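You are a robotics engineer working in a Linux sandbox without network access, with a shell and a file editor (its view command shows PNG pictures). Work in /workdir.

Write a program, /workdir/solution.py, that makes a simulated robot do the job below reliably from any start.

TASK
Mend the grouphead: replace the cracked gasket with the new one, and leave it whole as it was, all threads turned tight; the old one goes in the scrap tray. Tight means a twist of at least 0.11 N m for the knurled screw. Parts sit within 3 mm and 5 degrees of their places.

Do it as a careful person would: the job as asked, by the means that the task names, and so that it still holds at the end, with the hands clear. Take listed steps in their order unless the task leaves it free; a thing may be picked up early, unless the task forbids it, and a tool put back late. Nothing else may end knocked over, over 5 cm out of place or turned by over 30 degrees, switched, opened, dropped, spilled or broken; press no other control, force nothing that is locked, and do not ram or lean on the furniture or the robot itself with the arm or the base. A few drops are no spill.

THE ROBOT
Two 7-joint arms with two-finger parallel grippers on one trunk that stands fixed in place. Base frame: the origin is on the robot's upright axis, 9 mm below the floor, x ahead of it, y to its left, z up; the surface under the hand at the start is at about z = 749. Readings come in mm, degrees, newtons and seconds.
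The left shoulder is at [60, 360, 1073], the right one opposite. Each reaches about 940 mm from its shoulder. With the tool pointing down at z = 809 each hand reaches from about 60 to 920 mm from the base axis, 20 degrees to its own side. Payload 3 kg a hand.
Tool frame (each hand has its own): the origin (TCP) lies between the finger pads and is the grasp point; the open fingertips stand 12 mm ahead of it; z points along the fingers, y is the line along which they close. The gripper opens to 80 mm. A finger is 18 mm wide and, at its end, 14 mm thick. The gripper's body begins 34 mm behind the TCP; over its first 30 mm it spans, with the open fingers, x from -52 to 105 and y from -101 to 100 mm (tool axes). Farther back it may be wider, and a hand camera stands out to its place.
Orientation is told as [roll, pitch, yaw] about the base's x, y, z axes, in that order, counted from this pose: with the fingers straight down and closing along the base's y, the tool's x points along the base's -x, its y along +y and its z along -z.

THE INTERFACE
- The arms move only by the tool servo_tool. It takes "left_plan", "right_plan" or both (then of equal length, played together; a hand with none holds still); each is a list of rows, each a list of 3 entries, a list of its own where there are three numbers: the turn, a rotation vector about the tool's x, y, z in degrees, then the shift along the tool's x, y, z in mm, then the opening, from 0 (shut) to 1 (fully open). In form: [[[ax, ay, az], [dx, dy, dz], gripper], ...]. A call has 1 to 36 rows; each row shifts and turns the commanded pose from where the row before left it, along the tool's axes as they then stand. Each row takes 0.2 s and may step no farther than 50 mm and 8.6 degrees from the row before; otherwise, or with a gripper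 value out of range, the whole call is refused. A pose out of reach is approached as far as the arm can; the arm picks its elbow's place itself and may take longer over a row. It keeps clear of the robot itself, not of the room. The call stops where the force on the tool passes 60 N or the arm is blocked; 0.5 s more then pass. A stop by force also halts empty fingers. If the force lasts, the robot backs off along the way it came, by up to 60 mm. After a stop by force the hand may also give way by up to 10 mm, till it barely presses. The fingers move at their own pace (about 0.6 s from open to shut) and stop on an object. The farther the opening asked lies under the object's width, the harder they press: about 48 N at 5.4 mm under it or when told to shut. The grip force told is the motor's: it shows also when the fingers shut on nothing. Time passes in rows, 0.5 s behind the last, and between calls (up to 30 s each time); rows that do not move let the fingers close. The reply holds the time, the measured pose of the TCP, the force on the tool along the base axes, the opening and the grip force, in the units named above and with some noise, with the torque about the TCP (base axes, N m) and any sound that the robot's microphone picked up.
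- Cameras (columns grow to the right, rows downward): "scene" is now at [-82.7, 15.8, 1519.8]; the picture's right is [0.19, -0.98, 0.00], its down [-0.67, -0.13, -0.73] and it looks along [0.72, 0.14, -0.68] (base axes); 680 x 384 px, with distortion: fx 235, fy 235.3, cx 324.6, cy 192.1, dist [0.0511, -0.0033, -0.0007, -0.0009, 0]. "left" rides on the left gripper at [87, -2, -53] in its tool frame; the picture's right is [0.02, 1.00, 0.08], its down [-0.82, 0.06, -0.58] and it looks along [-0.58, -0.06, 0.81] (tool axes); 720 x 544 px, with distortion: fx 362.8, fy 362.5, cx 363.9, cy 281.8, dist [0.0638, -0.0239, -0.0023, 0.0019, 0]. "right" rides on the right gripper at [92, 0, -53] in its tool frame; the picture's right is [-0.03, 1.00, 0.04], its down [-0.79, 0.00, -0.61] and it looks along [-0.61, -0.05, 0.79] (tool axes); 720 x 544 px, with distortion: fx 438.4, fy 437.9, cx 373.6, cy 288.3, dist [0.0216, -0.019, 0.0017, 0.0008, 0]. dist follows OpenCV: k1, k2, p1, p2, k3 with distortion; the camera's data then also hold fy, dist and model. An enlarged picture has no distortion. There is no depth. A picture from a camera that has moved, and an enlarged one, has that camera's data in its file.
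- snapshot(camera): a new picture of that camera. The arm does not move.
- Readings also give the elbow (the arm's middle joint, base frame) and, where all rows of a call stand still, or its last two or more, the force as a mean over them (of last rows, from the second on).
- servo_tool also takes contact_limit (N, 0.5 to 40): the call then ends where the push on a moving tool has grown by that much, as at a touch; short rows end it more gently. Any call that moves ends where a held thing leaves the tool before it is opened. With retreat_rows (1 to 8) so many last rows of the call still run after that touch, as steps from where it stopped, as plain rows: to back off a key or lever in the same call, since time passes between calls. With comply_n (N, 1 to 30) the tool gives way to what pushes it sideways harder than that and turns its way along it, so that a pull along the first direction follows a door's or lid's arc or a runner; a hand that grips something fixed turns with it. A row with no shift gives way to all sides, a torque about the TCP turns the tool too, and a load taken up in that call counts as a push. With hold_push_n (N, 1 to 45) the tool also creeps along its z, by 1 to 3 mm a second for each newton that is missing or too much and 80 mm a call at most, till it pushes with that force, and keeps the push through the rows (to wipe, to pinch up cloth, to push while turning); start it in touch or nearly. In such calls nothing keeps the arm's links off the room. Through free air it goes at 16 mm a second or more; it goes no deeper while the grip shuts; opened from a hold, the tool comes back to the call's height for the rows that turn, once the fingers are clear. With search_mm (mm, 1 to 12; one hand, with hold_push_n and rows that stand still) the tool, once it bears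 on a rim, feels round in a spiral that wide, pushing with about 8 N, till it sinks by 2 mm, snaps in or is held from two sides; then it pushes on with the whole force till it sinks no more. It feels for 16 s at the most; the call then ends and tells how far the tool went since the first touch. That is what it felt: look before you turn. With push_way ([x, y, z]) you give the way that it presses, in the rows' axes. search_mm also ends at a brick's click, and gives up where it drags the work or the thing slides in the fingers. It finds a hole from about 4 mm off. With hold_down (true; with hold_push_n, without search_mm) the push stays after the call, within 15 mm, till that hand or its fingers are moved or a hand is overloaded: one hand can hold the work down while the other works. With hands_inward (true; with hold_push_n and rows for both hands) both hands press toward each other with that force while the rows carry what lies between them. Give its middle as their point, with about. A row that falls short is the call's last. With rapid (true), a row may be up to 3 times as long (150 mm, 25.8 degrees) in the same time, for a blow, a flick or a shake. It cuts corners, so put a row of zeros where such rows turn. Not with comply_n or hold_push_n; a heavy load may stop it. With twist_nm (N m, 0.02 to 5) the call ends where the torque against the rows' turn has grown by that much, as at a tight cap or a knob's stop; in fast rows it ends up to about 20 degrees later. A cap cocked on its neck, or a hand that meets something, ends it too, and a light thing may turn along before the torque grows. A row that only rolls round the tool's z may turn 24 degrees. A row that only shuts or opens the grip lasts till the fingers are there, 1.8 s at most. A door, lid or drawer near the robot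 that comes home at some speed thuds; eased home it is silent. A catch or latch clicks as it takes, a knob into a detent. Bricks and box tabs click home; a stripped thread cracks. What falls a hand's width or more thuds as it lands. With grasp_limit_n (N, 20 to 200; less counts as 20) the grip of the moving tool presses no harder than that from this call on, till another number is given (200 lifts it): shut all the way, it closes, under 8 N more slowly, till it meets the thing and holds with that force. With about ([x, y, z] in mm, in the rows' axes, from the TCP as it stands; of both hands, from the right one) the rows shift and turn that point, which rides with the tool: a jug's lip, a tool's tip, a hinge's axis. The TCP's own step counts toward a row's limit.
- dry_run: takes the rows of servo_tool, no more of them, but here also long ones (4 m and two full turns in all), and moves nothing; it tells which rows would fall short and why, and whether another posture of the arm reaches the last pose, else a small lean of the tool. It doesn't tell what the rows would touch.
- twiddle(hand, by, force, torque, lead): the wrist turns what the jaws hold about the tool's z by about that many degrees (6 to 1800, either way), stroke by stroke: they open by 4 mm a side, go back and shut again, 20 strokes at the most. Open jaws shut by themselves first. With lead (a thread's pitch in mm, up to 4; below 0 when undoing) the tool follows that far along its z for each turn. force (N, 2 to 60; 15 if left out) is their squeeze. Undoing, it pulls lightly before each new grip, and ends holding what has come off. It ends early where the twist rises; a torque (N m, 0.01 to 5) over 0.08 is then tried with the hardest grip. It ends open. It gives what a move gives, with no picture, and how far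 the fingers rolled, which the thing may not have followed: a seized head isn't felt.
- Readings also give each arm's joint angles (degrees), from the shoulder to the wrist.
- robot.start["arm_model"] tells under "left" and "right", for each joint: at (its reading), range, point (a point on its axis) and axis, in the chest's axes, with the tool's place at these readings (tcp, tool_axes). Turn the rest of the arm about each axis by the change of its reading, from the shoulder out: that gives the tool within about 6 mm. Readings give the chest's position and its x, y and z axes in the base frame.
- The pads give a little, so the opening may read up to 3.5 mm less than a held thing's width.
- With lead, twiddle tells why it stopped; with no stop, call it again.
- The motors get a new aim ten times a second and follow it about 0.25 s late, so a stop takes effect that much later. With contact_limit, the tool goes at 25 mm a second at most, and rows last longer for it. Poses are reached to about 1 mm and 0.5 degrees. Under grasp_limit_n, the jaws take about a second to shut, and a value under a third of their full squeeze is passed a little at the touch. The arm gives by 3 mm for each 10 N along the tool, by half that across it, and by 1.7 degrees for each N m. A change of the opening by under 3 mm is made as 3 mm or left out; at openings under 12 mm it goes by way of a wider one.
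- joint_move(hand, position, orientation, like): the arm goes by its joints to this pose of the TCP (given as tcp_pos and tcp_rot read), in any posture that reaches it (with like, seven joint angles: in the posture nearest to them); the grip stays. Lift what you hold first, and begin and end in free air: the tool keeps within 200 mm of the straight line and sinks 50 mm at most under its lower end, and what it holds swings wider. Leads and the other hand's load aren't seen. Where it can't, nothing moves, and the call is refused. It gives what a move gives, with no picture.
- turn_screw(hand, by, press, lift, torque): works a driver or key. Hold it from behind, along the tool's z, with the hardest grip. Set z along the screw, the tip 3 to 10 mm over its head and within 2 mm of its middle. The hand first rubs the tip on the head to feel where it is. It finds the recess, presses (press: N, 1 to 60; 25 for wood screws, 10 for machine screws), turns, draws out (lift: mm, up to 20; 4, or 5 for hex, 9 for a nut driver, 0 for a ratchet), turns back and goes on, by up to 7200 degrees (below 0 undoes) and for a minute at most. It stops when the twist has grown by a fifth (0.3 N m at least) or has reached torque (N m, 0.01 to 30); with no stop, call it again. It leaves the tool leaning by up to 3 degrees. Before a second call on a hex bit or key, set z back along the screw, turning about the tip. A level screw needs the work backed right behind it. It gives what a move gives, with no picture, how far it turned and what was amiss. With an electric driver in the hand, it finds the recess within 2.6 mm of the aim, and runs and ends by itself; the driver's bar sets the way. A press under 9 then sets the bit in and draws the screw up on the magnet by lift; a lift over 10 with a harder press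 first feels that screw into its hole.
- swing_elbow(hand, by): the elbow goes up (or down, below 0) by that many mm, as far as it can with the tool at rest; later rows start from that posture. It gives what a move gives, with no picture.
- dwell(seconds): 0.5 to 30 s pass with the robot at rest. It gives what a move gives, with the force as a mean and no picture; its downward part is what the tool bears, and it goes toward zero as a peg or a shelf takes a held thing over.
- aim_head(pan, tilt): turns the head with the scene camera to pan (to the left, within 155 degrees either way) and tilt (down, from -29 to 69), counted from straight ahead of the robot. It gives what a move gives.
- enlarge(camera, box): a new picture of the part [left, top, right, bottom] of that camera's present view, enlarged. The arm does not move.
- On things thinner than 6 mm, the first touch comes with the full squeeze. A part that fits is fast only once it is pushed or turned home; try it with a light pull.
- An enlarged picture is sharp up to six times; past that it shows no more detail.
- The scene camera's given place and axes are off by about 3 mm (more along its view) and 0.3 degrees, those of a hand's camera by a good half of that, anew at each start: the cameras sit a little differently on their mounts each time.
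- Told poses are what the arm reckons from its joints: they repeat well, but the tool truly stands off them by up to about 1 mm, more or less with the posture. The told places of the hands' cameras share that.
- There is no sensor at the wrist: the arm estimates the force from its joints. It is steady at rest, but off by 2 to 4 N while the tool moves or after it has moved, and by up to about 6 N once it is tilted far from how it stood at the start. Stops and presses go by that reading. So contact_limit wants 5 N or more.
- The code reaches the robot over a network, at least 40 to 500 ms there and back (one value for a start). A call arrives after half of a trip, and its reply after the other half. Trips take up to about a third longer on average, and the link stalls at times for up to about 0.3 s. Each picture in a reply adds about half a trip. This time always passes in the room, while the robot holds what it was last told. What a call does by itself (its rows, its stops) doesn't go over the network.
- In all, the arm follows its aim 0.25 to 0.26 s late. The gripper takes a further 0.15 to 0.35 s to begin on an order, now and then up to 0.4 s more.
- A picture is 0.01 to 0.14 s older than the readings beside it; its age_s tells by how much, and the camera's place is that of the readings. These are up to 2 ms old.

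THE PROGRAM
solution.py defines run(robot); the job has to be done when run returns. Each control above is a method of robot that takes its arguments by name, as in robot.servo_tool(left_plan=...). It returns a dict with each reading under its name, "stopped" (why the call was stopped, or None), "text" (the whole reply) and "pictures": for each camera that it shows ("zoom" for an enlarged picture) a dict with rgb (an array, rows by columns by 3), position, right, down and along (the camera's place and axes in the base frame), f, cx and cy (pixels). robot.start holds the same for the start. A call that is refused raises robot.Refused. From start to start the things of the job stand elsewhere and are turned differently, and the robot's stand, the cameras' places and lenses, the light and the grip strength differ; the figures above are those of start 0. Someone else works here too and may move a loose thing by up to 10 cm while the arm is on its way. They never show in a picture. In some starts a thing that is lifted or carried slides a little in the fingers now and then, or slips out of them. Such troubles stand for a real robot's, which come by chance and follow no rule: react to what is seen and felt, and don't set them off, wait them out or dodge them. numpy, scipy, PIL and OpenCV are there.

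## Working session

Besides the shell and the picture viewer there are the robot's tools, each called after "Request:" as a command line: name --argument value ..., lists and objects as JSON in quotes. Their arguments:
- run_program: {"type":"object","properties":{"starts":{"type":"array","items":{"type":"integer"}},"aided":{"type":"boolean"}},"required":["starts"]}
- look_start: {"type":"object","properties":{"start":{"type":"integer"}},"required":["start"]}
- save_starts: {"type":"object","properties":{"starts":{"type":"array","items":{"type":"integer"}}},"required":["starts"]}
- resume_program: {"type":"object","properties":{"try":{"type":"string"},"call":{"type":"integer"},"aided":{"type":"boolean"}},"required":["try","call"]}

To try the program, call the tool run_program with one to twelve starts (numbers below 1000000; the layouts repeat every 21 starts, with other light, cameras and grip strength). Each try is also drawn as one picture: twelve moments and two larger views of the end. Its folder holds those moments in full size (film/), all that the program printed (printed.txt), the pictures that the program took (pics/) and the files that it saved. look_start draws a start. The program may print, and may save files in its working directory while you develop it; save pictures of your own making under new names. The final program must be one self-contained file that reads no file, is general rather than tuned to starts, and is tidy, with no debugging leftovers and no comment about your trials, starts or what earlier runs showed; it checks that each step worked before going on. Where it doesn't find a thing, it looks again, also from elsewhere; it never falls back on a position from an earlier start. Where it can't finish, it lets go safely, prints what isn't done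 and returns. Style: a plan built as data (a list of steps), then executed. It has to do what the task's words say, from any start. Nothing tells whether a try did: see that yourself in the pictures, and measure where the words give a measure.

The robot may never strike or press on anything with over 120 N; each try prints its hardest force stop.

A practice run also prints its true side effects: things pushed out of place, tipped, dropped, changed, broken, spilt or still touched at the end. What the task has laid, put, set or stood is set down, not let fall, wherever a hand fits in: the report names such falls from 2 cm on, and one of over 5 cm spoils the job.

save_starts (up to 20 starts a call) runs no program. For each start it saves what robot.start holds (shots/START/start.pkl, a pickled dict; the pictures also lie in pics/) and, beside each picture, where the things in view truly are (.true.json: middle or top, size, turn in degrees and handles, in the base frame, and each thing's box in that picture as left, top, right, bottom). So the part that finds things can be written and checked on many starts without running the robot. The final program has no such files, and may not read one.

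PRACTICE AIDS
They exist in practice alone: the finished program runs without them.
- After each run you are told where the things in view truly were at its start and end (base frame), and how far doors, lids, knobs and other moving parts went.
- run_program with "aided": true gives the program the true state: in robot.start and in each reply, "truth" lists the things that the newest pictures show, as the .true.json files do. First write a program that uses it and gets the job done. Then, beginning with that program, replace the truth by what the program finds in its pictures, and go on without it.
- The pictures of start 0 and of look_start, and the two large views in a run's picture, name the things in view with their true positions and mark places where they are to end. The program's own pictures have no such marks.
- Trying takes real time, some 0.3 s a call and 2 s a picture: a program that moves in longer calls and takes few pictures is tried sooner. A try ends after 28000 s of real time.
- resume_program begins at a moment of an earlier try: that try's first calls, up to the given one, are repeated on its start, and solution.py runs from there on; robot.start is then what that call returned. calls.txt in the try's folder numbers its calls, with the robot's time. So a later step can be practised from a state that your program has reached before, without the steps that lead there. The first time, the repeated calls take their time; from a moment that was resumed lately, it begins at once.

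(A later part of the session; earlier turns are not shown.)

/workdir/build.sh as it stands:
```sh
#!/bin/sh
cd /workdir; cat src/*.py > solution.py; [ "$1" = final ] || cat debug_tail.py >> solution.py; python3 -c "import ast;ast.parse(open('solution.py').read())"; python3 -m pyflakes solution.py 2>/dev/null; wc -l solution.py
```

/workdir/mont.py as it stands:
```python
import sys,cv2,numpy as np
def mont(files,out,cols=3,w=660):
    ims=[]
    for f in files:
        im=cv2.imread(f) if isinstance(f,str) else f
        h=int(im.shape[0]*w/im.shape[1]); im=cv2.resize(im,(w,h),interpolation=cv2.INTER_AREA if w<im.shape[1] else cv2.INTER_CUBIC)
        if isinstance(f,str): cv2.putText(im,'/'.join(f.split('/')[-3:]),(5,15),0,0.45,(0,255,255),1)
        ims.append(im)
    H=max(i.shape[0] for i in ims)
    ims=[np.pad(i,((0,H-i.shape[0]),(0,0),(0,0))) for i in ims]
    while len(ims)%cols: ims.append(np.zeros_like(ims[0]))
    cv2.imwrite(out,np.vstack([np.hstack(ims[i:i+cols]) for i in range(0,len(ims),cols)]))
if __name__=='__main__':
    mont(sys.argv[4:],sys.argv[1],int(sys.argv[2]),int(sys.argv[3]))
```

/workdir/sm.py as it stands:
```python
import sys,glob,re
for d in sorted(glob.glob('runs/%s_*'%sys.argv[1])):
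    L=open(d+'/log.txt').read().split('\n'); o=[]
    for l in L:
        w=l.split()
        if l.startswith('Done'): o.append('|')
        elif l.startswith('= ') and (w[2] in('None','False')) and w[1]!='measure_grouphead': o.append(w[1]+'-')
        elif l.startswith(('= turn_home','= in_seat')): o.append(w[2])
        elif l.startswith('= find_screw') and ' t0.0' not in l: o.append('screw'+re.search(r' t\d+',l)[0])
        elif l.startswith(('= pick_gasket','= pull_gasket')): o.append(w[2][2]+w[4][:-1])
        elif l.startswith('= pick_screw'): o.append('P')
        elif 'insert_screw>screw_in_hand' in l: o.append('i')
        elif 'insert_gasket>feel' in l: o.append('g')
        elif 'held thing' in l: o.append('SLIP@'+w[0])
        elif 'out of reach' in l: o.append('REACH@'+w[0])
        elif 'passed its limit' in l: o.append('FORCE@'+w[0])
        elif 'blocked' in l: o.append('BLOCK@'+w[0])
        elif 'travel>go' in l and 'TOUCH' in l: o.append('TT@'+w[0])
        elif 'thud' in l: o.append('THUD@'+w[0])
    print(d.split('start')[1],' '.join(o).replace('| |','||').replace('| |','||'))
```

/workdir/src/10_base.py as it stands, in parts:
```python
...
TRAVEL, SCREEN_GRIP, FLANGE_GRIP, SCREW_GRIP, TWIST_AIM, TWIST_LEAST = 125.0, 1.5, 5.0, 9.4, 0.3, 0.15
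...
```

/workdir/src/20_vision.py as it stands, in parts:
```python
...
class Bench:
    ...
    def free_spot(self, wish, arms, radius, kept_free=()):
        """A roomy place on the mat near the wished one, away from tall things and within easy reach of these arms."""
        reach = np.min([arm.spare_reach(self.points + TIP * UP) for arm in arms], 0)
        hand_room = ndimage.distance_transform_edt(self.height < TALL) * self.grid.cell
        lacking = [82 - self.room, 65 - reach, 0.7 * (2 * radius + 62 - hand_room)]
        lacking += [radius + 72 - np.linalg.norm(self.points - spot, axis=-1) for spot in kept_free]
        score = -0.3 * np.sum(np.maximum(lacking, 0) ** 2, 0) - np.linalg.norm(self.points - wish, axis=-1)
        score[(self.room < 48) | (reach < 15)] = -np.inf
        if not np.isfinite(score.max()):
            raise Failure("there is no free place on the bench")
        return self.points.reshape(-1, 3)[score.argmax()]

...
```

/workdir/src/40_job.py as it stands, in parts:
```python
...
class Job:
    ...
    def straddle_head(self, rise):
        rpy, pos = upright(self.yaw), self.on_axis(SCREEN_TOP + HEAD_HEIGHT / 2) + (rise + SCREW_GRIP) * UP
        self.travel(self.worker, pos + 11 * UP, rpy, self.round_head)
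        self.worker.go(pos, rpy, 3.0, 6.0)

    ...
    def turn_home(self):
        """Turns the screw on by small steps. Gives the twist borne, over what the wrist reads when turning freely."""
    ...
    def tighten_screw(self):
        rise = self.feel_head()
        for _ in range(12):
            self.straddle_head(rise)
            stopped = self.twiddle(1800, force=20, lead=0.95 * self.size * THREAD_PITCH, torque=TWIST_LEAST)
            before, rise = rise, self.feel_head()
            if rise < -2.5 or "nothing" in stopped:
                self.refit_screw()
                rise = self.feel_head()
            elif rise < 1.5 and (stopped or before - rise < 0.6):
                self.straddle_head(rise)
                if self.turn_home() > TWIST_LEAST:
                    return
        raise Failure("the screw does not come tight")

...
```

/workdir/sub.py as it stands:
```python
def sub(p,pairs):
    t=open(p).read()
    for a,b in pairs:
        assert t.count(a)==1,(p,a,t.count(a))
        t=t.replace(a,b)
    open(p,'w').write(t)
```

```bash
cd /workdir; cp -r src old/src_077; python3 sm.py 077 | cut -c1-330; echo; grep -h "= turn_home" runs/07[67]_*/log.txt | awk '{print $3}' | sort | tr '\n' ' '; echo; python3 - <<'E'
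import glob,re
bad=0;n=0
for f in sorted(glob.glob('runs/07[67]_*/log.txt')):
    L=open(f).read().split('\n')
    for i,l in enumerate(L):
        if l.startswith('= clings'):
            sh=max(float(x.split()[-1][:-1]) for x in L[i-4:i]); n+=1
            if sh<0.45: print(f[5:19],L[i-5].split()[2][:50],sh)
print(n)
E
```

```text
94080 ||||| l0 clings- in_seat- || r0 clings- l0 g clings- True || P i | 0.26 ||
94081 ||||| l0 clings- in_seat- || r0 clings- l0 g clings- True || P i | 0.31 ||
94082 ||||| r0 clings- in_seat- | find_gasket- l0 clings- | find_post- r0 g clings- True | find_post- | P i | 0.34 ||
94084 ||||| r0 clings- in_seat- | find_gasket- l0 clings- | r0 g clings- True || P i | 0.27 ||
94086 ||||| r0 clings- in_seat- | find_gasket- l0 clings- | r0 g clings- True || P i | 0.35 ||
94088 ||||| r0 clings- in_seat- | find_gasket- l0 clings- | r24 clings- r0 g clings- True || pick_screw- find_screw- screw t86 P screw t95 P screw t52 P P i | 0.27 ||
94089 ||||| r0 clings- in_seat- | find_gasket- l0 clings- | r16 clings- r0 g clings- True || P i | 0.32 ||
94091 ||||| l0 clings- in_seat- || r0 clings- l0 g clings- True || P i | 0.30 ||
94097 ||||| l0 clings- in_seat- || r0 clings- l0 g clings- True || P i | 0.32 ||
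94098 ||||| l0 clings- in_seat- || r0 clings- l0 g clings- True | pick_screen- find_screen- find_screen- find_upturned_screen- | P i | 0.27 ||
94099 ||||| l0 clings- in_seat- || find_post- r24 clings- l0 g clings- True | pick_screen- find_screen- find_screen- find_upturned_screen- | P i | 0.40 ||
94100 ||||| l0 clings- in_seat- || r0 clings- l0 g clings- True || P i | 0.19 ||

0.18 0.19 0.19 0.24 0.26 0.27 0.27 0.27 0.29 0.30 0.30 0.30 0.31 0.31 0.32 0.32 0.32 0.32 0.34 0.35 0.35 0.36 0.39 0.40 
75
```

```bash
cd /workdir && cat t_twist.py; for r in 076 077; do python3 t_twist.py $r | grep -A1 "93003\|93011\|94100\|94080" | cut -c1-260; done; for r in 076_start93002 077_start94098 077_start94099; do grep -B9 "= pick_screen False" runs/$r/log.txt | grep "see_screen R\|grip_across>g" | cut -c1-170; grep -A22 "= pick_screen False" runs/$r/log.txt | grep "= see_screen"; done
```

```text
import glob,re,sys,numpy as np
for d in sorted(sum([glob.glob('runs/%s_*'%a) for a in sys.argv[1:]],[])):
    L=open(d+'/log.txt').read().split('\n')
    M=[float(re.search(r' M(-?[\d.]+)',l)[1]) for l in L if 'turn_home>step' in l]
    tw=[l for l in L if 'tighten_screw>twiddle' in l]
    if M: print(d[-3:],'free',' '.join('%d'%round(100*m) for m in M[:7]),'|',' '.join('%d'%round(100*(m-np.mean(M[2:7]))) for m in M[7:]),'|',re.sub(r'.*e\d{4} ','',tw[-1])[:70])
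= see_screen R([599.2   43.59 746.46] t0.0 b0)
228 t560 refit_screen>pick_screen>grip_across>go  l [599.7, 43.2, 747.9] [0.0, 0.1, 2.6] w65.5 F[-0.1, 0.9, 1.7] M0.13 e1248  
229 t563 refit_screen>pick_screen>grip_across>grip  l [599.6, 43.3, 747.8] [0.0, 0.1, 2.6] w0.0 F[-0.1, 0.9, 1.7] M0.13 e1248  
230 t564 refit_screen>pick_screen>grip_across>grip  l [599.6, 43.3, 747.8] [0.0, 0.1, 2.6] w65.9 F[-0.1, 0.9, 1.7] M0.13 e1248  
= see_screen R([558.09 -43.12 746.46] t0.0 b0)
= see_screen R([628.42 119.51 756.89] t0.0 b0)
230 t584 refit_screen>pick_screen>grip_across>go  l [627.9, 119.4, 758.1] [-0.1, 0.2, -6.6] w72.9 F[-1.1, 0.2, -0.7] M-0.03 e1259  
231 t588 refit_screen>pick_screen>grip_across>grip  l [627.8, 119.4, 758.1] [-0.1, 0.0, -6.6] w0.0 F[0.4, -0.6, -1.7] M-0.03 e1259  
232 t590 refit_screen>pick_screen>grip_across>grip  l [627.8, 119.4, 758.1] [-0.1, 0.0, -6.6] w72.7 F[0.4, -0.6, -1.7] M-0.03 e1259  
= see_screen R([619.61 215.07 756.89] t0.0 b0)
= see_screen R([580.48 283.06 745.5 ] t0.0 b0)
229 t573 refit_screen>pick_screen>grip_across>go  l [580.7, 283.7, 747.0] [-0.1, -0.1, 13.0] w69.9 F[-0.3, -0.3, 2.6] M0.09 e1293  
230 t578 refit_screen>pick_screen>grip_across>grip  l [580.4, 282.7, 746.9] [0.3, -0.1, 12.9] w0.0 F[0.9, -0.4, 1.3] M0.04 e1293  
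231 t579 refit_screen>pick_screen>grip_across>grip  l [580.4, 282.7, 746.9] [0.3, -0.1, 12.9] w70.2 F[0.8, -0.2, 1.2] M0.04 e1293  
= see_screen R([522.28 343.97 745.5 ] t0.0 b0)
```

```bash
cd /workdir && python3 - <<'E'
import glob,re,numpy as np
for d in sorted(glob.glob('runs/07[67]_*')):
    L=open(d+'/log.txt').read().split('\n')
    M=[float(re.search(r' M(-?[\d.]+)',l)[1]) for l in L if 'turn_home>step' in l]
    tw=[l for l in L if 'tighten_screw>twiddle' in l]
    free=np.mean(M[3:15]); R=np.array(M[15:])-free
    fh=[l.split()[2] for l in L if l.startswith('= feel_head')]
    print(d[-5:],'free %.2f sd %.2f'%(free,np.std(M[3:15])),'|',' '.join('%d'%round(100*m) for m in R),'| last8 %.2f'%R[-8:].mean(),fh[0],fh[-1],re.sub(r'.*e\d{4} ','',tw[-1])[:50] if R[-8:].mean()<.18 else '')
E
```

```text
92011 free -0.07 sd 0.03 | 28 26 3 18 16 5 8 14 26 34 55 65 | last8 0.28 0.09 0.09 
93001 free 0.04 sd 0.08 | 24 24 6 34 16 32 25 16 24 16 14 2 6 10 8 16 26 26 11 20 | last8 0.15 -0.08 0.22 the twist at the wrist rose to the torque asked fo
93002 free 0.08 sd 0.04 | 3 9 21 8 13 39 45 40 44 | last8 0.28 0.16 0.06 
93003 free 0.00 sd 0.08 | 9 2 -5 0 11 15 7 21 18 21 21 14 15 19 11 25 15 -7 -2 -7 | last8 0.08 0.00 0.20 the twist at the wrist rose to the torque asked fo
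93004 free -0.02 sd 0.05 | 11 14 18 15 27 20 33 30 22 41 24 | last8 0.27 -0.09 -0.09 
93005 free -0.14 sd 0.04 | 26 27 12 16 13 21 25 23 26 24 27 45 27 22 28 22 30 23 16 9 | last8 0.22 0.05 -0.35 
93006 free 0.02 sd 0.06 | -7 6 31 49 36 23 37 | last8 0.25 0.03 0.03 
93007 free -0.03 sd 0.03 | 10 26 29 43 51 | last8 0.32 -0.11 -0.11 
93008 free -0.16 sd 0.04 | 19 23 13 25 41 32 34 27 | last8 0.27 -0.05 -0.35 
93009 free -0.08 sd 0.04 | 15 11 15 24 21 26 21 43 42 | last8 0.25 -0.04 -0.14 
93010 free -0.03 sd 0.08 | 24 28 26 39 35 | last8 0.31 -0.09 0.01 
93011 free -0.03 sd 0.06 | -8 -12 1 9 18 17 15 19 15 14 12 12 22 21 10 21 18 5 10 17 | last8 0.15 -0.21 -0.21 the twist at the wrist rose to the torque asked fo
94080 free -0.03 sd 0.09 | 14 21 15 14 24 38 27 25 19 9 14 17 7 -6 -5 -9 13 24 34 56 | last8 0.14 0.52 0.32 the twist at the wrist rose to the torque asked fo
94081 free 0.15 sd 0.04 | 14 -8 20 27 11 20 36 36 32 29 | last8 0.27 -0.15 -0.25 
94082 free -0.04 sd 0.09 | 17 19 14 13 41 51 49 | last8 0.30 -0.05 0.05 
94084 free 0.05 sd 0.06 | 25 17 18 31 32 30 24 16 4 15 7 0 -1 -7 9 12 19 19 14 -1 | last8 0.08 -0.16 -0.06 the twist at the wrist rose to the torque asked fo
94086 free -0.24 sd 0.10 | 28 23 33 35 54 | last8 0.35 -0.33 -0.43 
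94088 free -0.04 sd 0.06 | 17 22 24 4 22 26 20 20 21 1 7 14 8 11 40 41 23 14 16 26 | last8 0.23 -0.34 -0.04 
94089 free -0.05 sd 0.05 | 23 32 37 41 30 | last8 0.32 -0.11 0.19 
94091 free -0.02 sd 0.06 | 11 14 25 16 20 50 30 16 18 35 25 34 38 | last8 0.31 -0.21 -0.21 
94097 free 0.09 sd 0.06 | 3 9 9 12 24 24 33 23 28 33 43 | last8 0.28 -0.08 -0.18 
94098 free -0.07 sd 0.06 | 3 19 6 16 6 27 31 43 31 7 22 17 31 36 22 -11 18 14 20 27 | last8 0.19 -0.31 -0.21 
94099 free -0.14 sd 0.12 | 59 34 28 29 53 | last8 0.40 -0.01 -0.21 
94100 free 0.05 sd 0.05 | 14 14 18 16 16 12 10 15 16 19 21 17 19 16 21 -3 15 9 9 10 | last8 0.12 -0.18 -0.28 the twist at the wrist rose to the torque asked fo
```

```bash
cd /workdir && for r in 076_start93003 077_start94100 076_start93011; do grep "turn_home>grip" runs/$r/log.txt | cut -c1-150; done; cat > solution.py <<'E'
import numpy as np
def run(robot):
    s=robot.start
    h='left' if s['left_tcp_pos'][2]<s['right_tcp_pos'][2] else 'right'
    o=s[h+'_width']/80
    def mv(a,g,n=2,**k): return robot.servo_tool(**{h+'_plan':[[[0,0,a/n],[0,0,0],g]]*n},**k)
    def yaw():
        return [t['yaw'] for t in robot.snapshot(camera=h).get('truth',[]) if t['name']=='knurled screw']
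    print('yaw',yaw()); d=[]
    for k in range(8):
        mv(-80,o,8)
        free=[mv(2.5,o)[h+'_moment'][2] for _ in range(16)][2:]
        r=mv(0,0,grasp_limit_n=200)
        load=[mv(2.5,0)[h+'_moment'][2] for _ in range(16)][4:]
        mv(0,o); d.append(np.mean(load)-np.mean(free))
        print('%.2f'%d[-1],r[h+'_finger_force'],yaw(),end='; ')
    print('\nmean %.3f +- %.3f'%(np.mean(d),np.std(d)/7**.5))
E
```

```text
338 t875 tighten_screw>turn_home>grip  r [753.1, -210.3, 827.9] [0.1, -0.3, -19.3] w16.3 F[-1.9, 0.1, -0.1] M0.01 e1236  
359 t896 tighten_screw>turn_home>grip  r [752.8, -210.1, 828.0] [0.1, -0.3, -69.6] w30.0 F[-1.0, 0.3, -0.9] M-0.11 e1233  
311 t801 tighten_screw>turn_home>grip  l [773.3, 71.6, 814.3] [0.2, 0.1, -6.7] w15.5 F[-2.8, 4.3, 1.7] M0.08 e1160  
332 t825 tighten_screw>turn_home>grip  l [773.5, 71.6, 814.2] [0.0, -0.1, -56.8] w28.4 F[-0.2, 3.0, 0.2] M0.02 e1160  
361 t935 tighten_screw>turn_home>grip  r [782.7, -8.1, 818.2] [0.0, -0.7, 9.2] w16.1 F[-0.3, 0.2, 2.7] M-0.12 e1089  
382 t957 tighten_screw>turn_home>grip  r [782.1, -8.4, 818.4] [0.5, -0.4, -40.9] w30.4 F[0.1, 1.0, -0.4] M-0.09 e1091  
```

Request:
resume_program --try "077_start94100" --call 332 --aided true

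```text
start 94100: the program ran to its end; ended at 1148 s after 289 calls; force stops 0; side effects: the hand isn't clear of bg screw; picture: runs/078_start94100/film.png
truly, at the start (base frame, mm): new gasket middle [764.0, -75.0, 737.0], turned 76.0 degrees; group screen middle [773.0, 71.0, 793.0], turned -92.0 degrees; knurled screw middle [773.0, 71.0, 801.0], turned -92.0 degrees; cracked gasket middle [773.0, 71.0, 782.0], turned -92.0 degrees; scrap tray top [755.0, 345.0, 737.0], turned -104.0 degrees; screw holder middle [615.0, -55.0, 757.0], turned -60.0 degrees; scrap tray middle [755.0, 345.0, 746.0], turned -104.0 degrees; returned grouphead middle [798.0, 70.0, 770.0], turned -92.0 degrees
truly, at the end (base frame, mm): new gasket middle [773.0, 72.0, 782.0], turned 43.0 degrees; group screen middle [774.0, 71.0, 793.0], turned -101.0 degrees; knurled screw middle [773.0, 71.0, 801.0], turned -134.0 degrees; returned grouphead middle [797.0, 70.0, 770.0], turned -92.0 degrees; screw holder middle [615.0, -55.0, 757.0], turned -60.0 degrees; scrap tray middle [756.0, 345.0, 746.0], turned -104.0 degrees; leaflet middle [1082.0, 175.0, 862.0], turned -91.0 degrees
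yaw [-113.0]
0.14 40.9 [-116.0]; 0.15 40.9 [-120.0]; 0.13 40.7 [-123.0]; 0.26 40.7 [-126.0]; 0.22 41.1 [-128.0]; 0.19 41.0 [-130.0]; 0.17 40.8 [-132.0]; 0.18 41.2 [-134.0]; 
mean 0.180 +- 0.016
```

Request:
resume_program --try "076_start93003" --call 359 --aided true

```text
start 93003: the program ran to its end; ended at 1188 s after 289 calls; force stops 0; side effects: the hand isn't clear of bg screen; picture: runs/079_start93003/film.png
truly, at the start (base frame, mm): 
truly, at the end (base frame, mm): 
yaw []
0.18 42.8 []; 0.22 42.5 []; 0.20 43.8 []; 0.17 43.2 []; 0.13 43.5 []; 0.18 43.4 []; 0.14 42.8 []; 0.13 43.0 []; 
mean 0.169 +- 0.012
```

```bash
cd /workdir && python3 - <<'E'
from sub import sub
sub('src/40_job.py', [
('''                self.straddle_head(rise)
                if self.turn_home() > TWIST_LEAST:
                    return
''','''                twists = []
                while len(twists) < 3 and max(twists, default=0.0) < TWIST_AIM:
                    self.straddle_head(rise)
                    twists.append(self.turn_home())
                if np.mean(twists) > TWIST_LEAST:
                    print(f"The screw bears a twist of about {np.mean(twists):.2f} N m.")
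                    return
''')])
sub('src/20_vision.py', [('''        """A roomy place on the mat near the wished one, away from tall things and within easy reach of these arms."""
''','''        """A place for a part of this radius near the wished one: roomy, away from tall things and in easy reach."""
''')])
E
./build.sh final; awk 'length>120{print FILENAME": "FNR}' solution.py; grep -n "open(\|log\.\|truth\|start[0-9]\|print(" solution.py; sed -n 14,36p solution.py; cp solution.py old/sol_080_final.py; python3 -c "print(95004%21)"
```

```text
1554 solution.py
700:            print(f"A part slipped out of the {self.name} hand.")
1519:                    print(f"The screw bears a twist of about {np.mean(twists):.2f} N m.")
1551:            print(f"Stopped: {trouble}. Not done: {'; '.join(name for name, _ in PLAN[number:])}.")
1554:        print(f"Done: {name}.")

# The robot.
SIDE = {"left": 1, "right": -1}
SHOULDER = np.array([60.0, 360.0, 1073.0])
ARM_SPAN, WRIST_BEHIND, WRIST_ASIDE = 718.0, 207.0, 88.0
WRIST_RANGE = (-195.0, 105.0)
PARK, MEETING = np.array([400.0, 520.0, 1030.0]), np.array([540.0, 0.0, 980.0])
FINGERS_DOWN = np.diag([-1.0, 1.0, -1.0])
TIP, FINGER_THICK, FINGER_WIDE, FULL_OPEN = 12.4, 14.2, 18.0, 80.0
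UP = np.array([0.0, 0.0, 1.0])
HAND_BODY = np.array([[x, y, -31.0] for x in np.linspace(-52, 105, 10) for y in np.linspace(-101, 101, 13)
                      if x < 55 or abs(y) < 70] + [[-55, y, z] for y in (-60, 0, 60) for z in range(-190, -50, 20)])
HAND_CORE = HAND_BODY[np.abs(HAND_BODY[:, 0]) < 20]
LOAD = np.array([[x, y, TIP + 4] for x in range(-39, 40, 13) for y in range(-39, 40, 13) if np.hypot(x, y) < 42])
FINGERS = LOAD * [0.5, 0.6, 1.0]
SCREW_LOAD = FINGERS + 16 * UP

# The bench: the part of it that is searched, the scrap tray, and the height from which a thing is in the hand's way.
WORK_MIDDLE, WORK_HALF, BENCH_GUESS = np.array([740.0, 0.0]), np.array([250.0, 580.0]), 745.0
TRAY_HEIGHT, TRAY_WALL, TRAY_FLOOR = 27.0, 4.0, 4.0
TALL = 40.0

# The grouphead's proportions. Its actual size is measured as a factor on them; heights count from the bench.
0
```

Request:
run_program --starts '[95004,95007,95009,95011,95014,95016,95017,95018,95019,95020,95024,95012]'

```text
start 95004: the program ran to its end; ended at 1070 s after 347 calls; force stops 0; side effects: none; picture: runs/080_start95004/film.png
truly, at the start (base frame, mm): new gasket middle [834.0, -147.0, 753.0], turned 120.0 degrees; group screen middle [780.0, 75.0, 815.0], turned -81.0 degrees; knurled screw middle [780.0, 75.0, 823.0], turned -81.0 degrees; cracked gasket middle [780.0, 75.0, 802.0], turned -81.0 degrees; scrap tray top [725.0, 311.0, 753.0], turned -86.0 degrees; screw holder middle [655.0, -56.0, 774.0], turned -105.0 degrees; scrap tray middle [725.0, 311.0, 763.0], turned -86.0 degrees; returned grouphead middle [807.0, 79.0, 789.0], turned -81.0 degrees
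truly, at the end (base frame, mm): new gasket middle [781.0, 76.0, 802.0], turned 179.0 degrees; group screen middle [781.0, 75.0, 815.0], turned -83.0 degrees; knurled screw middle [781.0, 75.0, 823.0], turned -59.0 degrees; cracked gasket middle [728.0, 308.0, 757.0], turned -42.0 degrees; scrap tray top [725.0, 311.0, 753.0], turned -86.0 degrees
Done: find the grouphead.
Done: measure the grouphead.
Done: undo the knurled screw.
A part slipped out of the left hand.
Done: stand the screw aside.
Done: lift off the screen.
Done: take out the cracked gasket.
Done: put the cracked gasket in the scrap tray.
Done: fit the new gasket.
Done: put back the screen.
Done: put back the screw.
The screw bears a twist of about 0.33 N m.
Done: turn the screw tight.
Done: clear the hands.

start 95007: the program ran to its end; ended at 859 s after 325 calls; force stops 0; side effects: none; picture: runs/080_start95007/film.png
truly, at the start (base frame, mm): new gasket middle [733.0, -171.0, 753.0], turned 93.0 degrees; group screen middle [769.0, 89.0, 816.0], turned -78.0 degrees; knurled screw middle [769.0, 89.0, 825.0], turned -78.0 degrees; cracked gasket middle [769.0, 89.0, 803.0], turned -78.0 degrees; scrap tray top [719.0, 311.0, 753.0], turned -77.0 degrees; screw holder middle [671.0, -96.0, 757.0], turned -63.0 degrees; scrap tray middle [719.0, 311.0, 762.0], turned -77.0 degrees
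truly, at the end (base frame, mm): new gasket middle [769.0, 89.0, 803.0], turned 97.0 degrees; group screen middle [768.0, 89.0, 816.0], turned -75.0 degrees; knurled screw middle [768.0, 89.0, 825.0], turned 7.0 degrees; cracked gasket middle [721.0, 308.0, 757.0], turned -33.0 degrees; scrap tray top [720.0, 311.0, 753.0], turned -77.0 degrees
Done: find the grouphead.
Done: measure the grouphead.
Done: undo the knurled screw.
Done: stand the screw aside.
Done: lift off the screen.
Done: take out the cracked gasket.
Done: put the cracked gasket in the scrap tray.
Done: fit the new gasket.
Done: put back the screen.
Done: put back the screw.
The screw bears a twist of about 0.32 N m.
Done: turn the screw tight.
Done: clear the hands.

start 95009: the program ran to its end; ended at 1022 s after 384 calls; force stops 0; side effects: none; picture: runs/080_start95009/film.png
truly, at the start (base frame, mm): new gasket middle [857.0, -161.0, 747.0], turned 165.0 degrees; group screen middle [791.0, 78.0, 808.0], turned -83.0 degrees; knurled screw middle [791.0, 78.0, 816.0], turned -83.0 degrees; cracked gasket middle [791.0, 78.0, 796.0], turned -83.0 degrees; scrap tray top [754.0, 337.0, 747.0], turned -77.0 degrees; screw holder middle [711.0, -117.0, 751.0], turned -62.0 degrees; scrap tray middle [754.0, 337.0, 756.0], turned -77.0 degrees; returned grouphead middle [817.0, 81.0, 783.0], turned -83.0 degrees
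truly, at the end (base frame, mm): new gasket middle [790.0, 78.0, 796.0], turned -150.0 degrees; group screen middle [792.0, 78.0, 808.0], turned -84.0 degrees; knurled screw middle [791.0, 78.0, 816.0], turned -72.0 degrees; cracked gasket middle [751.0, 339.0, 751.0], turned 148.0 degrees; scrap tray top [755.0, 337.0, 747.0], turned -77.0 degrees
Done: find the grouphead.
Done: measure the grouphead.
Done: undo the knurled screw.
Done: stand the screw aside.
Done: lift off the screen.
Done: take out the cracked gasket.
Done: put the cracked gasket in the scrap tray.
Done: fit the new gasket.
Done: put back the screen.
Done: put back the screw.
The screw bears a twist of about 0.31 N m.
Done: turn the screw tight.
Done: clear the hands.

start 95011: the program ran to its end; ended at 834 s after 331 calls; force stops 0; side effects: none; picture: runs/080_start95011/film.png
truly, at the start (base frame, mm): new gasket middle [825.0, -122.0, 745.0], turned 34.0 degrees; group screen middle [778.0, 88.0, 802.0], turned -79.0 degrees; knurled screw middle [778.0, 88.0, 810.0], turned -79.0 degrees; cracked gasket middle [778.0, 88.0, 790.0], turned -79.0 degrees; scrap tray top [722.0, 319.0, 745.0], turned -60.0 degrees; screw holder middle [676.0, -133.0, 748.0], turned -39.0 degrees; scrap tray middle [722.0, 319.0, 755.0], turned -60.0 degrees; returned grouphead middle [802.0, 93.0, 778.0], turned -79.0 degrees
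truly, at the end (base frame, mm): new gasket middle [777.0, 90.0, 790.0], turned 72.0 degrees; group screen middle [778.0, 89.0, 802.0], turned -80.0 degrees; knurled screw middle [778.0, 89.0, 810.0], turned -1.0 degrees; cracked gasket middle [722.0, 316.0, 749.0], turned -104.0 degrees; scrap tray top [722.0, 319.0, 745.0], turned -60.0 degrees
Done: find the grouphead.
Done: measure the grouphead.
Done: undo the knurled screw.
Done: stand the screw aside.
Done: lift off the screen.
Done: take out the cracked gasket.
Done: put the cracked gasket in the scrap tray.
Done: fit the new gasket.
Done: put back the screen.
Done: put back the screw.
The screw bears a twist of about 0.30 N m.
Done: turn the screw tight.
Done: clear the hands.

start 95014: the program ran to its end; ended at 991 s after 418 calls; force stops 0; side effects: none; picture: runs/080_start95014/film.png
truly, at the start (base frame, mm): new gasket middle [859.0, -396.0, 753.0], turned -179.0 degrees; group screen middle [781.0, -137.0, 812.0], turned -94.0 degrees; knurled screw middle [781.0, -137.0, 820.0], turned -94.0 degrees; cracked gasket middle [781.0, -137.0, 800.0], turned -94.0 degrees; scrap tray top [764.0, 110.0, 753.0], turned -93.0 degrees; scrap tray middle [764.0, 110.0, 762.0], turned -93.0 degrees; screw holder middle [694.0, -334.0, 757.0], turned -142.0 degrees; returned grouphead middle [806.0, -138.0, 787.0], turned -94.0 degrees
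truly, at the end (base frame, mm): new gasket middle [780.0, -136.0, 800.0], turned -144.0 degrees; group screen middle [781.0, -135.0, 812.0], turned -100.0 degrees; knurled screw middle [781.0, -136.0, 820.0], turned 135.0 degrees; cracked gasket middle [764.0, 112.0, 757.0], turned -87.0 degrees; scrap tray top [765.0, 110.0, 753.0], turned -93.0 degrees; screw holder middle [694.0, -334.0, 757.0], turned -142.0 degrees
Done: find the grouphead.
Done: measure the grouphead.
Done: undo the knurled screw.
Done: stand the screw aside.
Done: lift off the screen.
Done: take out the cracked gasket.
Done: put the cracked gasket in the scrap tray.
Done: fit the new gasket.
Done: put back the screen.
Done: put back the screw.
The screw bears a twist of about 0.29 N m.
Done: turn the screw tight.
Done: clear the hands.

start 95016: the program ran to its end; ended at 970 s after 440 calls; force stops 0; side effects: none; picture: runs/080_start95016/film.png
truly, at the start (base frame, mm): new gasket middle [684.0, -436.0, 747.0], turned -149.0 degrees; group screen middle [753.0, -141.0, 809.0], turned -94.0 degrees; knurled screw middle [753.0, -141.0, 818.0], turned -94.0 degrees; cracked gasket middle [753.0, -141.0, 797.0], turned -94.0 degrees; scrap tray top [737.0, 123.0, 747.0], turned -84.0 degrees; screw holder middle [606.0, -316.0, 751.0], turned -97.0 degrees; scrap tray middle [737.0, 123.0, 757.0], turned -84.0 degrees; returned grouphead middle [780.0, -143.0, 783.0], turned -94.0 degrees
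truly, at the end (base frame, mm): new gasket middle [753.0, -141.0, 797.0], turned -143.0 degrees; group screen middle [754.0, -140.0, 809.0], turned -80.0 degrees; knurled screw middle [753.0, -141.0, 818.0], turned -8.0 degrees; cracked gasket middle [735.0, 120.0, 751.0], turned -77.0 degrees; scrap tray top [737.0, 123.0, 747.0], turned -84.0 degrees; screw holder middle [606.0, -316.0, 751.0], turned -97.0 degrees
Done: find the grouphead.
Done: measure the grouphead.
Done: undo the knurled screw.
Done: stand the screw aside.
Done: lift off the screen.
Done: take out the cracked gasket.
Done: put the cracked gasket in the scrap tray.
Done: fit the new gasket.
Done: put back the screen.
Done: put back the screw.
The screw bears a twist of about 0.29 N m.
Done: turn the screw tight.
Done: clear the hands.

start 95017: the program ran to its end; ended at 883 s after 356 calls; force stops 0; side effects: none; picture: runs/080_start95017/film.png
truly, at the start (base frame, mm): new gasket middle [792.0, -73.0, 750.0], turned 21.0 degrees; group screen middle [748.0, 180.0, 813.0], turned -77.0 degrees; knurled screw middle [748.0, 180.0, 822.0], turned -77.0 degrees; cracked gasket middle [748.0, 180.0, 801.0], turned -77.0 degrees; scrap tray top [702.0, 412.0, 750.0], turned -93.0 degrees; scrap tray middle [702.0, 412.0, 760.0], turned -93.0 degrees; screw holder middle [694.0, -30.0, 754.0], turned -45.0 degrees; returned grouphead middle [774.0, 186.0, 787.0], turned -77.0 degrees
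truly, at the end (base frame, mm): new gasket middle [747.0, 181.0, 801.0], turned 55.0 degrees; group screen middle [748.0, 180.0, 813.0], turned -78.0 degrees; knurled screw middle [747.0, 180.0, 822.0], turned -66.0 degrees; cracked gasket middle [705.0, 409.0, 754.0], turned -48.0 degrees; scrap tray top [702.0, 412.0, 750.0], turned -93.0 degrees; scrap tray middle [702.0, 412.0, 760.0], turned -93.0 degrees
Done: find the grouphead.
Done: measure the grouphead.
Done: undo the knurled screw.
Done: stand the screw aside.
Done: lift off the screen.
Done: take out the cracked gasket.
Done: put the cracked gasket in the scrap tray.
Done: fit the new gasket.
Done: put back the screen.
Done: put back the screw.
The screw bears a twist of about 0.34 N m.
Done: turn the screw tight.
Done: clear the hands.

start 95018: the program ran to its end; ended at 1032 s after 393 calls; force stops 0; side effects: none; picture: runs/080_start95018/film.png
truly, at the start (base frame, mm): new gasket middle [884.0, -110.0, 736.0], turned -153.0 degrees; group screen middle [754.0, 40.0, 793.0], turned -88.0 degrees; knurled screw middle [754.0, 40.0, 801.0], turned -88.0 degrees; cracked gasket middle [754.0, 40.0, 782.0], turned -88.0 degrees; scrap tray top [720.0, 264.0, 736.0], turned -95.0 degrees; scrap tray middle [720.0, 264.0, 747.0], turned -95.0 degrees; screw holder middle [705.0, -101.0, 740.0], turned -144.0 degrees; returned grouphead middle [779.0, 41.0, 769.0], turned -88.0 degrees
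truly, at the end (base frame, mm): new gasket middle [754.0, 41.0, 782.0], turned -140.0 degrees; group screen middle [754.0, 40.0, 793.0], turned -89.0 degrees; knurled screw middle [754.0, 40.0, 801.0], turned -30.0 degrees; cracked gasket middle [723.0, 261.0, 740.0], turned -50.0 degrees; scrap tray top [720.0, 264.0, 736.0], turned -95.0 degrees
Done: find the grouphead.
Done: measure the grouphead.
Done: undo the knurled screw.
Done: stand the screw aside.
Done: lift off the screen.
Done: take out the cracked gasket.
Done: put the cracked gasket in the scrap tray.
Done: fit the new gasket.
Done: put back the screen.
Done: put back the screw.
The screw bears a twist of about 0.32 N m.
Done: turn the screw tight.
Done: clear the hands.

start 95019: the program ran to its end; ended at 1362 s after 468 calls; force stops 0; side effects: none; picture: runs/080_start95019/film.png
truly, at the start (base frame, mm): 
truly, at the end (base frame, mm): 
Done: find the grouphead.
Done: measure the grouphead.
Done: undo the knurled screw.
Done: stand the screw aside.
Done: lift off the screen.
Done: take out the cracked gasket.
Done: put the cracked gasket in the scrap tray.
Done: fit the new gasket.
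Done: put back the screen.
Done: put back the screw.
The screw bears a twist of about 0.30 N m.
Done: turn the screw tight.
Done: clear the hands.

start 95020: the program ran to its end; ended at 977 s after 346 calls; force stops 0; side effects: none; picture: runs/080_start95020/film.png
truly, at the start (base frame, mm): new gasket middle [792.0, -271.0, 740.0], turned -62.0 degrees; group screen middle [768.0, -116.0, 804.0], turned -92.0 degrees; knurled screw middle [768.0, -116.0, 813.0], turned -92.0 degrees; cracked gasket middle [768.0, -116.0, 791.0], turned -92.0 degrees; scrap tray top [753.0, 122.0, 739.0], turned -103.0 degrees; scrap tray middle [753.0, 122.0, 749.0], turned -103.0 degrees; screw holder middle [676.0, -281.0, 744.0], turned -69.0 degrees
truly, at the end (base frame, mm): new gasket middle [768.0, -115.0, 791.0], turned -104.0 degrees; group screen middle [769.0, -116.0, 804.0], turned -92.0 degrees; knurled screw middle [768.0, -115.0, 813.0], turned -168.0 degrees; cracked gasket middle [749.0, 125.0, 744.0], turned -18.0 degrees; scrap tray top [753.0, 122.0, 739.0], turned -103.0 degrees
Done: find the grouphead.
Done: measure the grouphead.
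Done: undo the knurled screw.
Done: stand the screw aside.
Done: lift off the screen.
Done: take out the cracked gasket.
Done: put the cracked gasket in the scrap tray.
Done: fit the new gasket.
Done: put back the screen.
Done: put back the screw.
The screw bears a twist of about 0.31 N m.
Done: turn the screw tight.
Done: clear the hands.

start 95024: the program ran to its end; ended at 894 s after 356 calls; force stops 0; side effects: none; picture: runs/080_start95024/film.png
truly, at the start (base frame, mm): new gasket middle [764.0, -75.0, 737.0], turned 76.0 degrees; group screen middle [773.0, 71.0, 793.0], turned -92.0 degrees; knurled screw middle [773.0, 71.0, 801.0], turned -92.0 degrees; cracked gasket middle [773.0, 71.0, 782.0], turned -92.0 degrees; scrap tray top [755.0, 345.0, 737.0], turned -104.0 degrees; screw holder middle [615.0, -55.0, 757.0], turned -60.0 degrees; scrap tray middle [755.0, 345.0, 746.0], turned -104.0 degrees; returned grouphead middle [798.0, 70.0, 770.0], turned -92.0 degrees
truly, at the end (base frame, mm): new gasket middle [773.0, 72.0, 782.0], turned 66.0 degrees; group screen middle [774.0, 71.0, 793.0], turned -94.0 degrees; knurled screw middle [774.0, 71.0, 801.0], turned -17.0 degrees; cracked gasket middle [757.0, 341.0, 741.0], turned -58.0 degrees; scrap tray top [755.0, 345.0, 737.0], turned -104.0 degrees
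Done: find the grouphead.
Done: measure the grouphead.
Done: undo the knurled screw.
Done: stand the screw aside.
Done: lift off the screen.
Done: take out the cracked gasket.
Done: put the cracked gasket in the scrap tray.
Done: fit the new gasket.
Done: put back the screen.
Done: put back the screw.
The screw bears a twist of about 0.30 N m.
Done: turn the screw tight.
Done: clear the hands.

start 95012: the program ran to its end; ended at 1018 s after 376 calls; force stops 0; side effects: none; picture: runs/080_start95012/film.png
truly, at the start (base frame, mm): new gasket middle [904.0, -218.0, 752.0], turned -131.0 degrees; group screen middle [790.0, -77.0, 813.0], turned -87.0 degrees; knurled screw middle [790.0, -77.0, 821.0], turned -87.0 degrees; cracked gasket middle [790.0, -77.0, 800.0], turned -87.0 degrees; scrap tray top [773.0, 160.0, 751.0], turned -98.0 degrees; screw holder middle [741.0, -265.0, 773.0], turned 111.0 degrees; returned grouphead middle [816.0, -75.0, 787.0], turned -87.0 degrees
truly, at the end (base frame, mm): new gasket middle [790.0, -77.0, 800.0], turned -145.0 degrees; group screen middle [791.0, -76.0, 813.0], turned -88.0 degrees; knurled screw middle [790.0, -76.0, 821.0], turned 138.0 degrees; cracked gasket middle [771.0, 156.0, 755.0], turned -91.0 degrees; scrap tray top [774.0, 160.0, 751.0], turned -98.0 degrees
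Done: find the grouphead.
Done: measure the grouphead.
Done: undo the knurled screw.
Done: stand the screw aside.
Done: lift off the screen.
Done: take out the cracked gasket.
Done: put the cracked gasket in the scrap tray.
Done: fit the new gasket.
Done: put back the screen.
Done: put back the screw.
The screw bears a twist of about 0.36 N m.
Done: turn the screw tight.
Done: clear the hands.
```

View /workdir/runs/080_start95019/film.png

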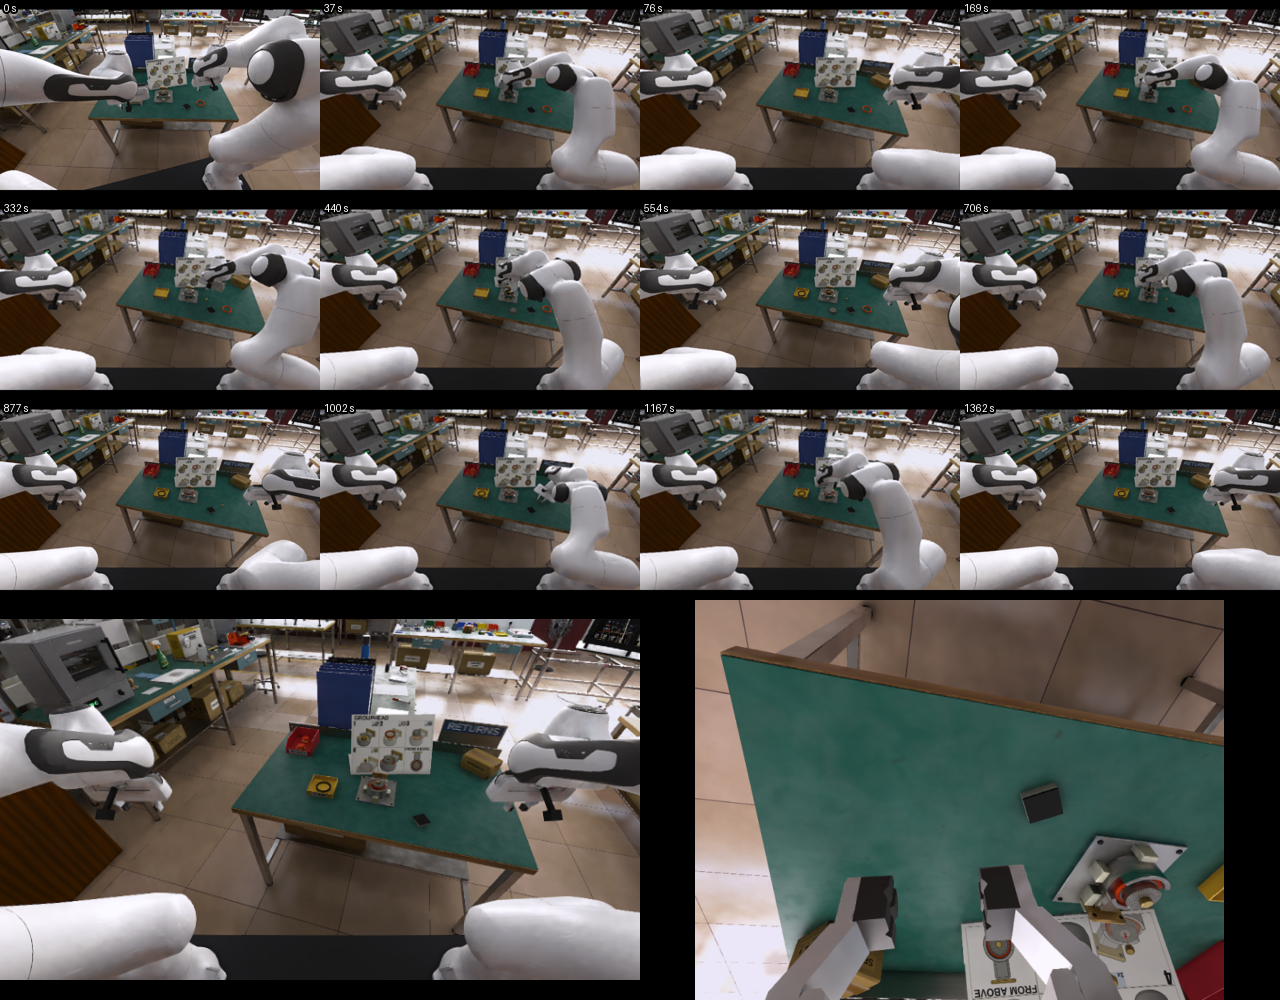

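```bash
cd /workdir; cmp solution.py runs/080_start95019/solution.py && cmp solution.py old/sol_080_final.py && echo same; ls runs/080_start95019/film; grep -c twiddle runs/080_start95019/calls.txt; python3 mont.py m.png 6 310 $(ls runs/080_start95019/pics/*zoom.png | tail -42)
```

```text
same
00_0s.png
01_37s.png
02_76s.png
03_169s.png
04_332s.png
05_440s.png
06_554s.png
07_706s.png
08_877s.png
09_1002s.png
10_1167s.png
11_1362s.png
6
```

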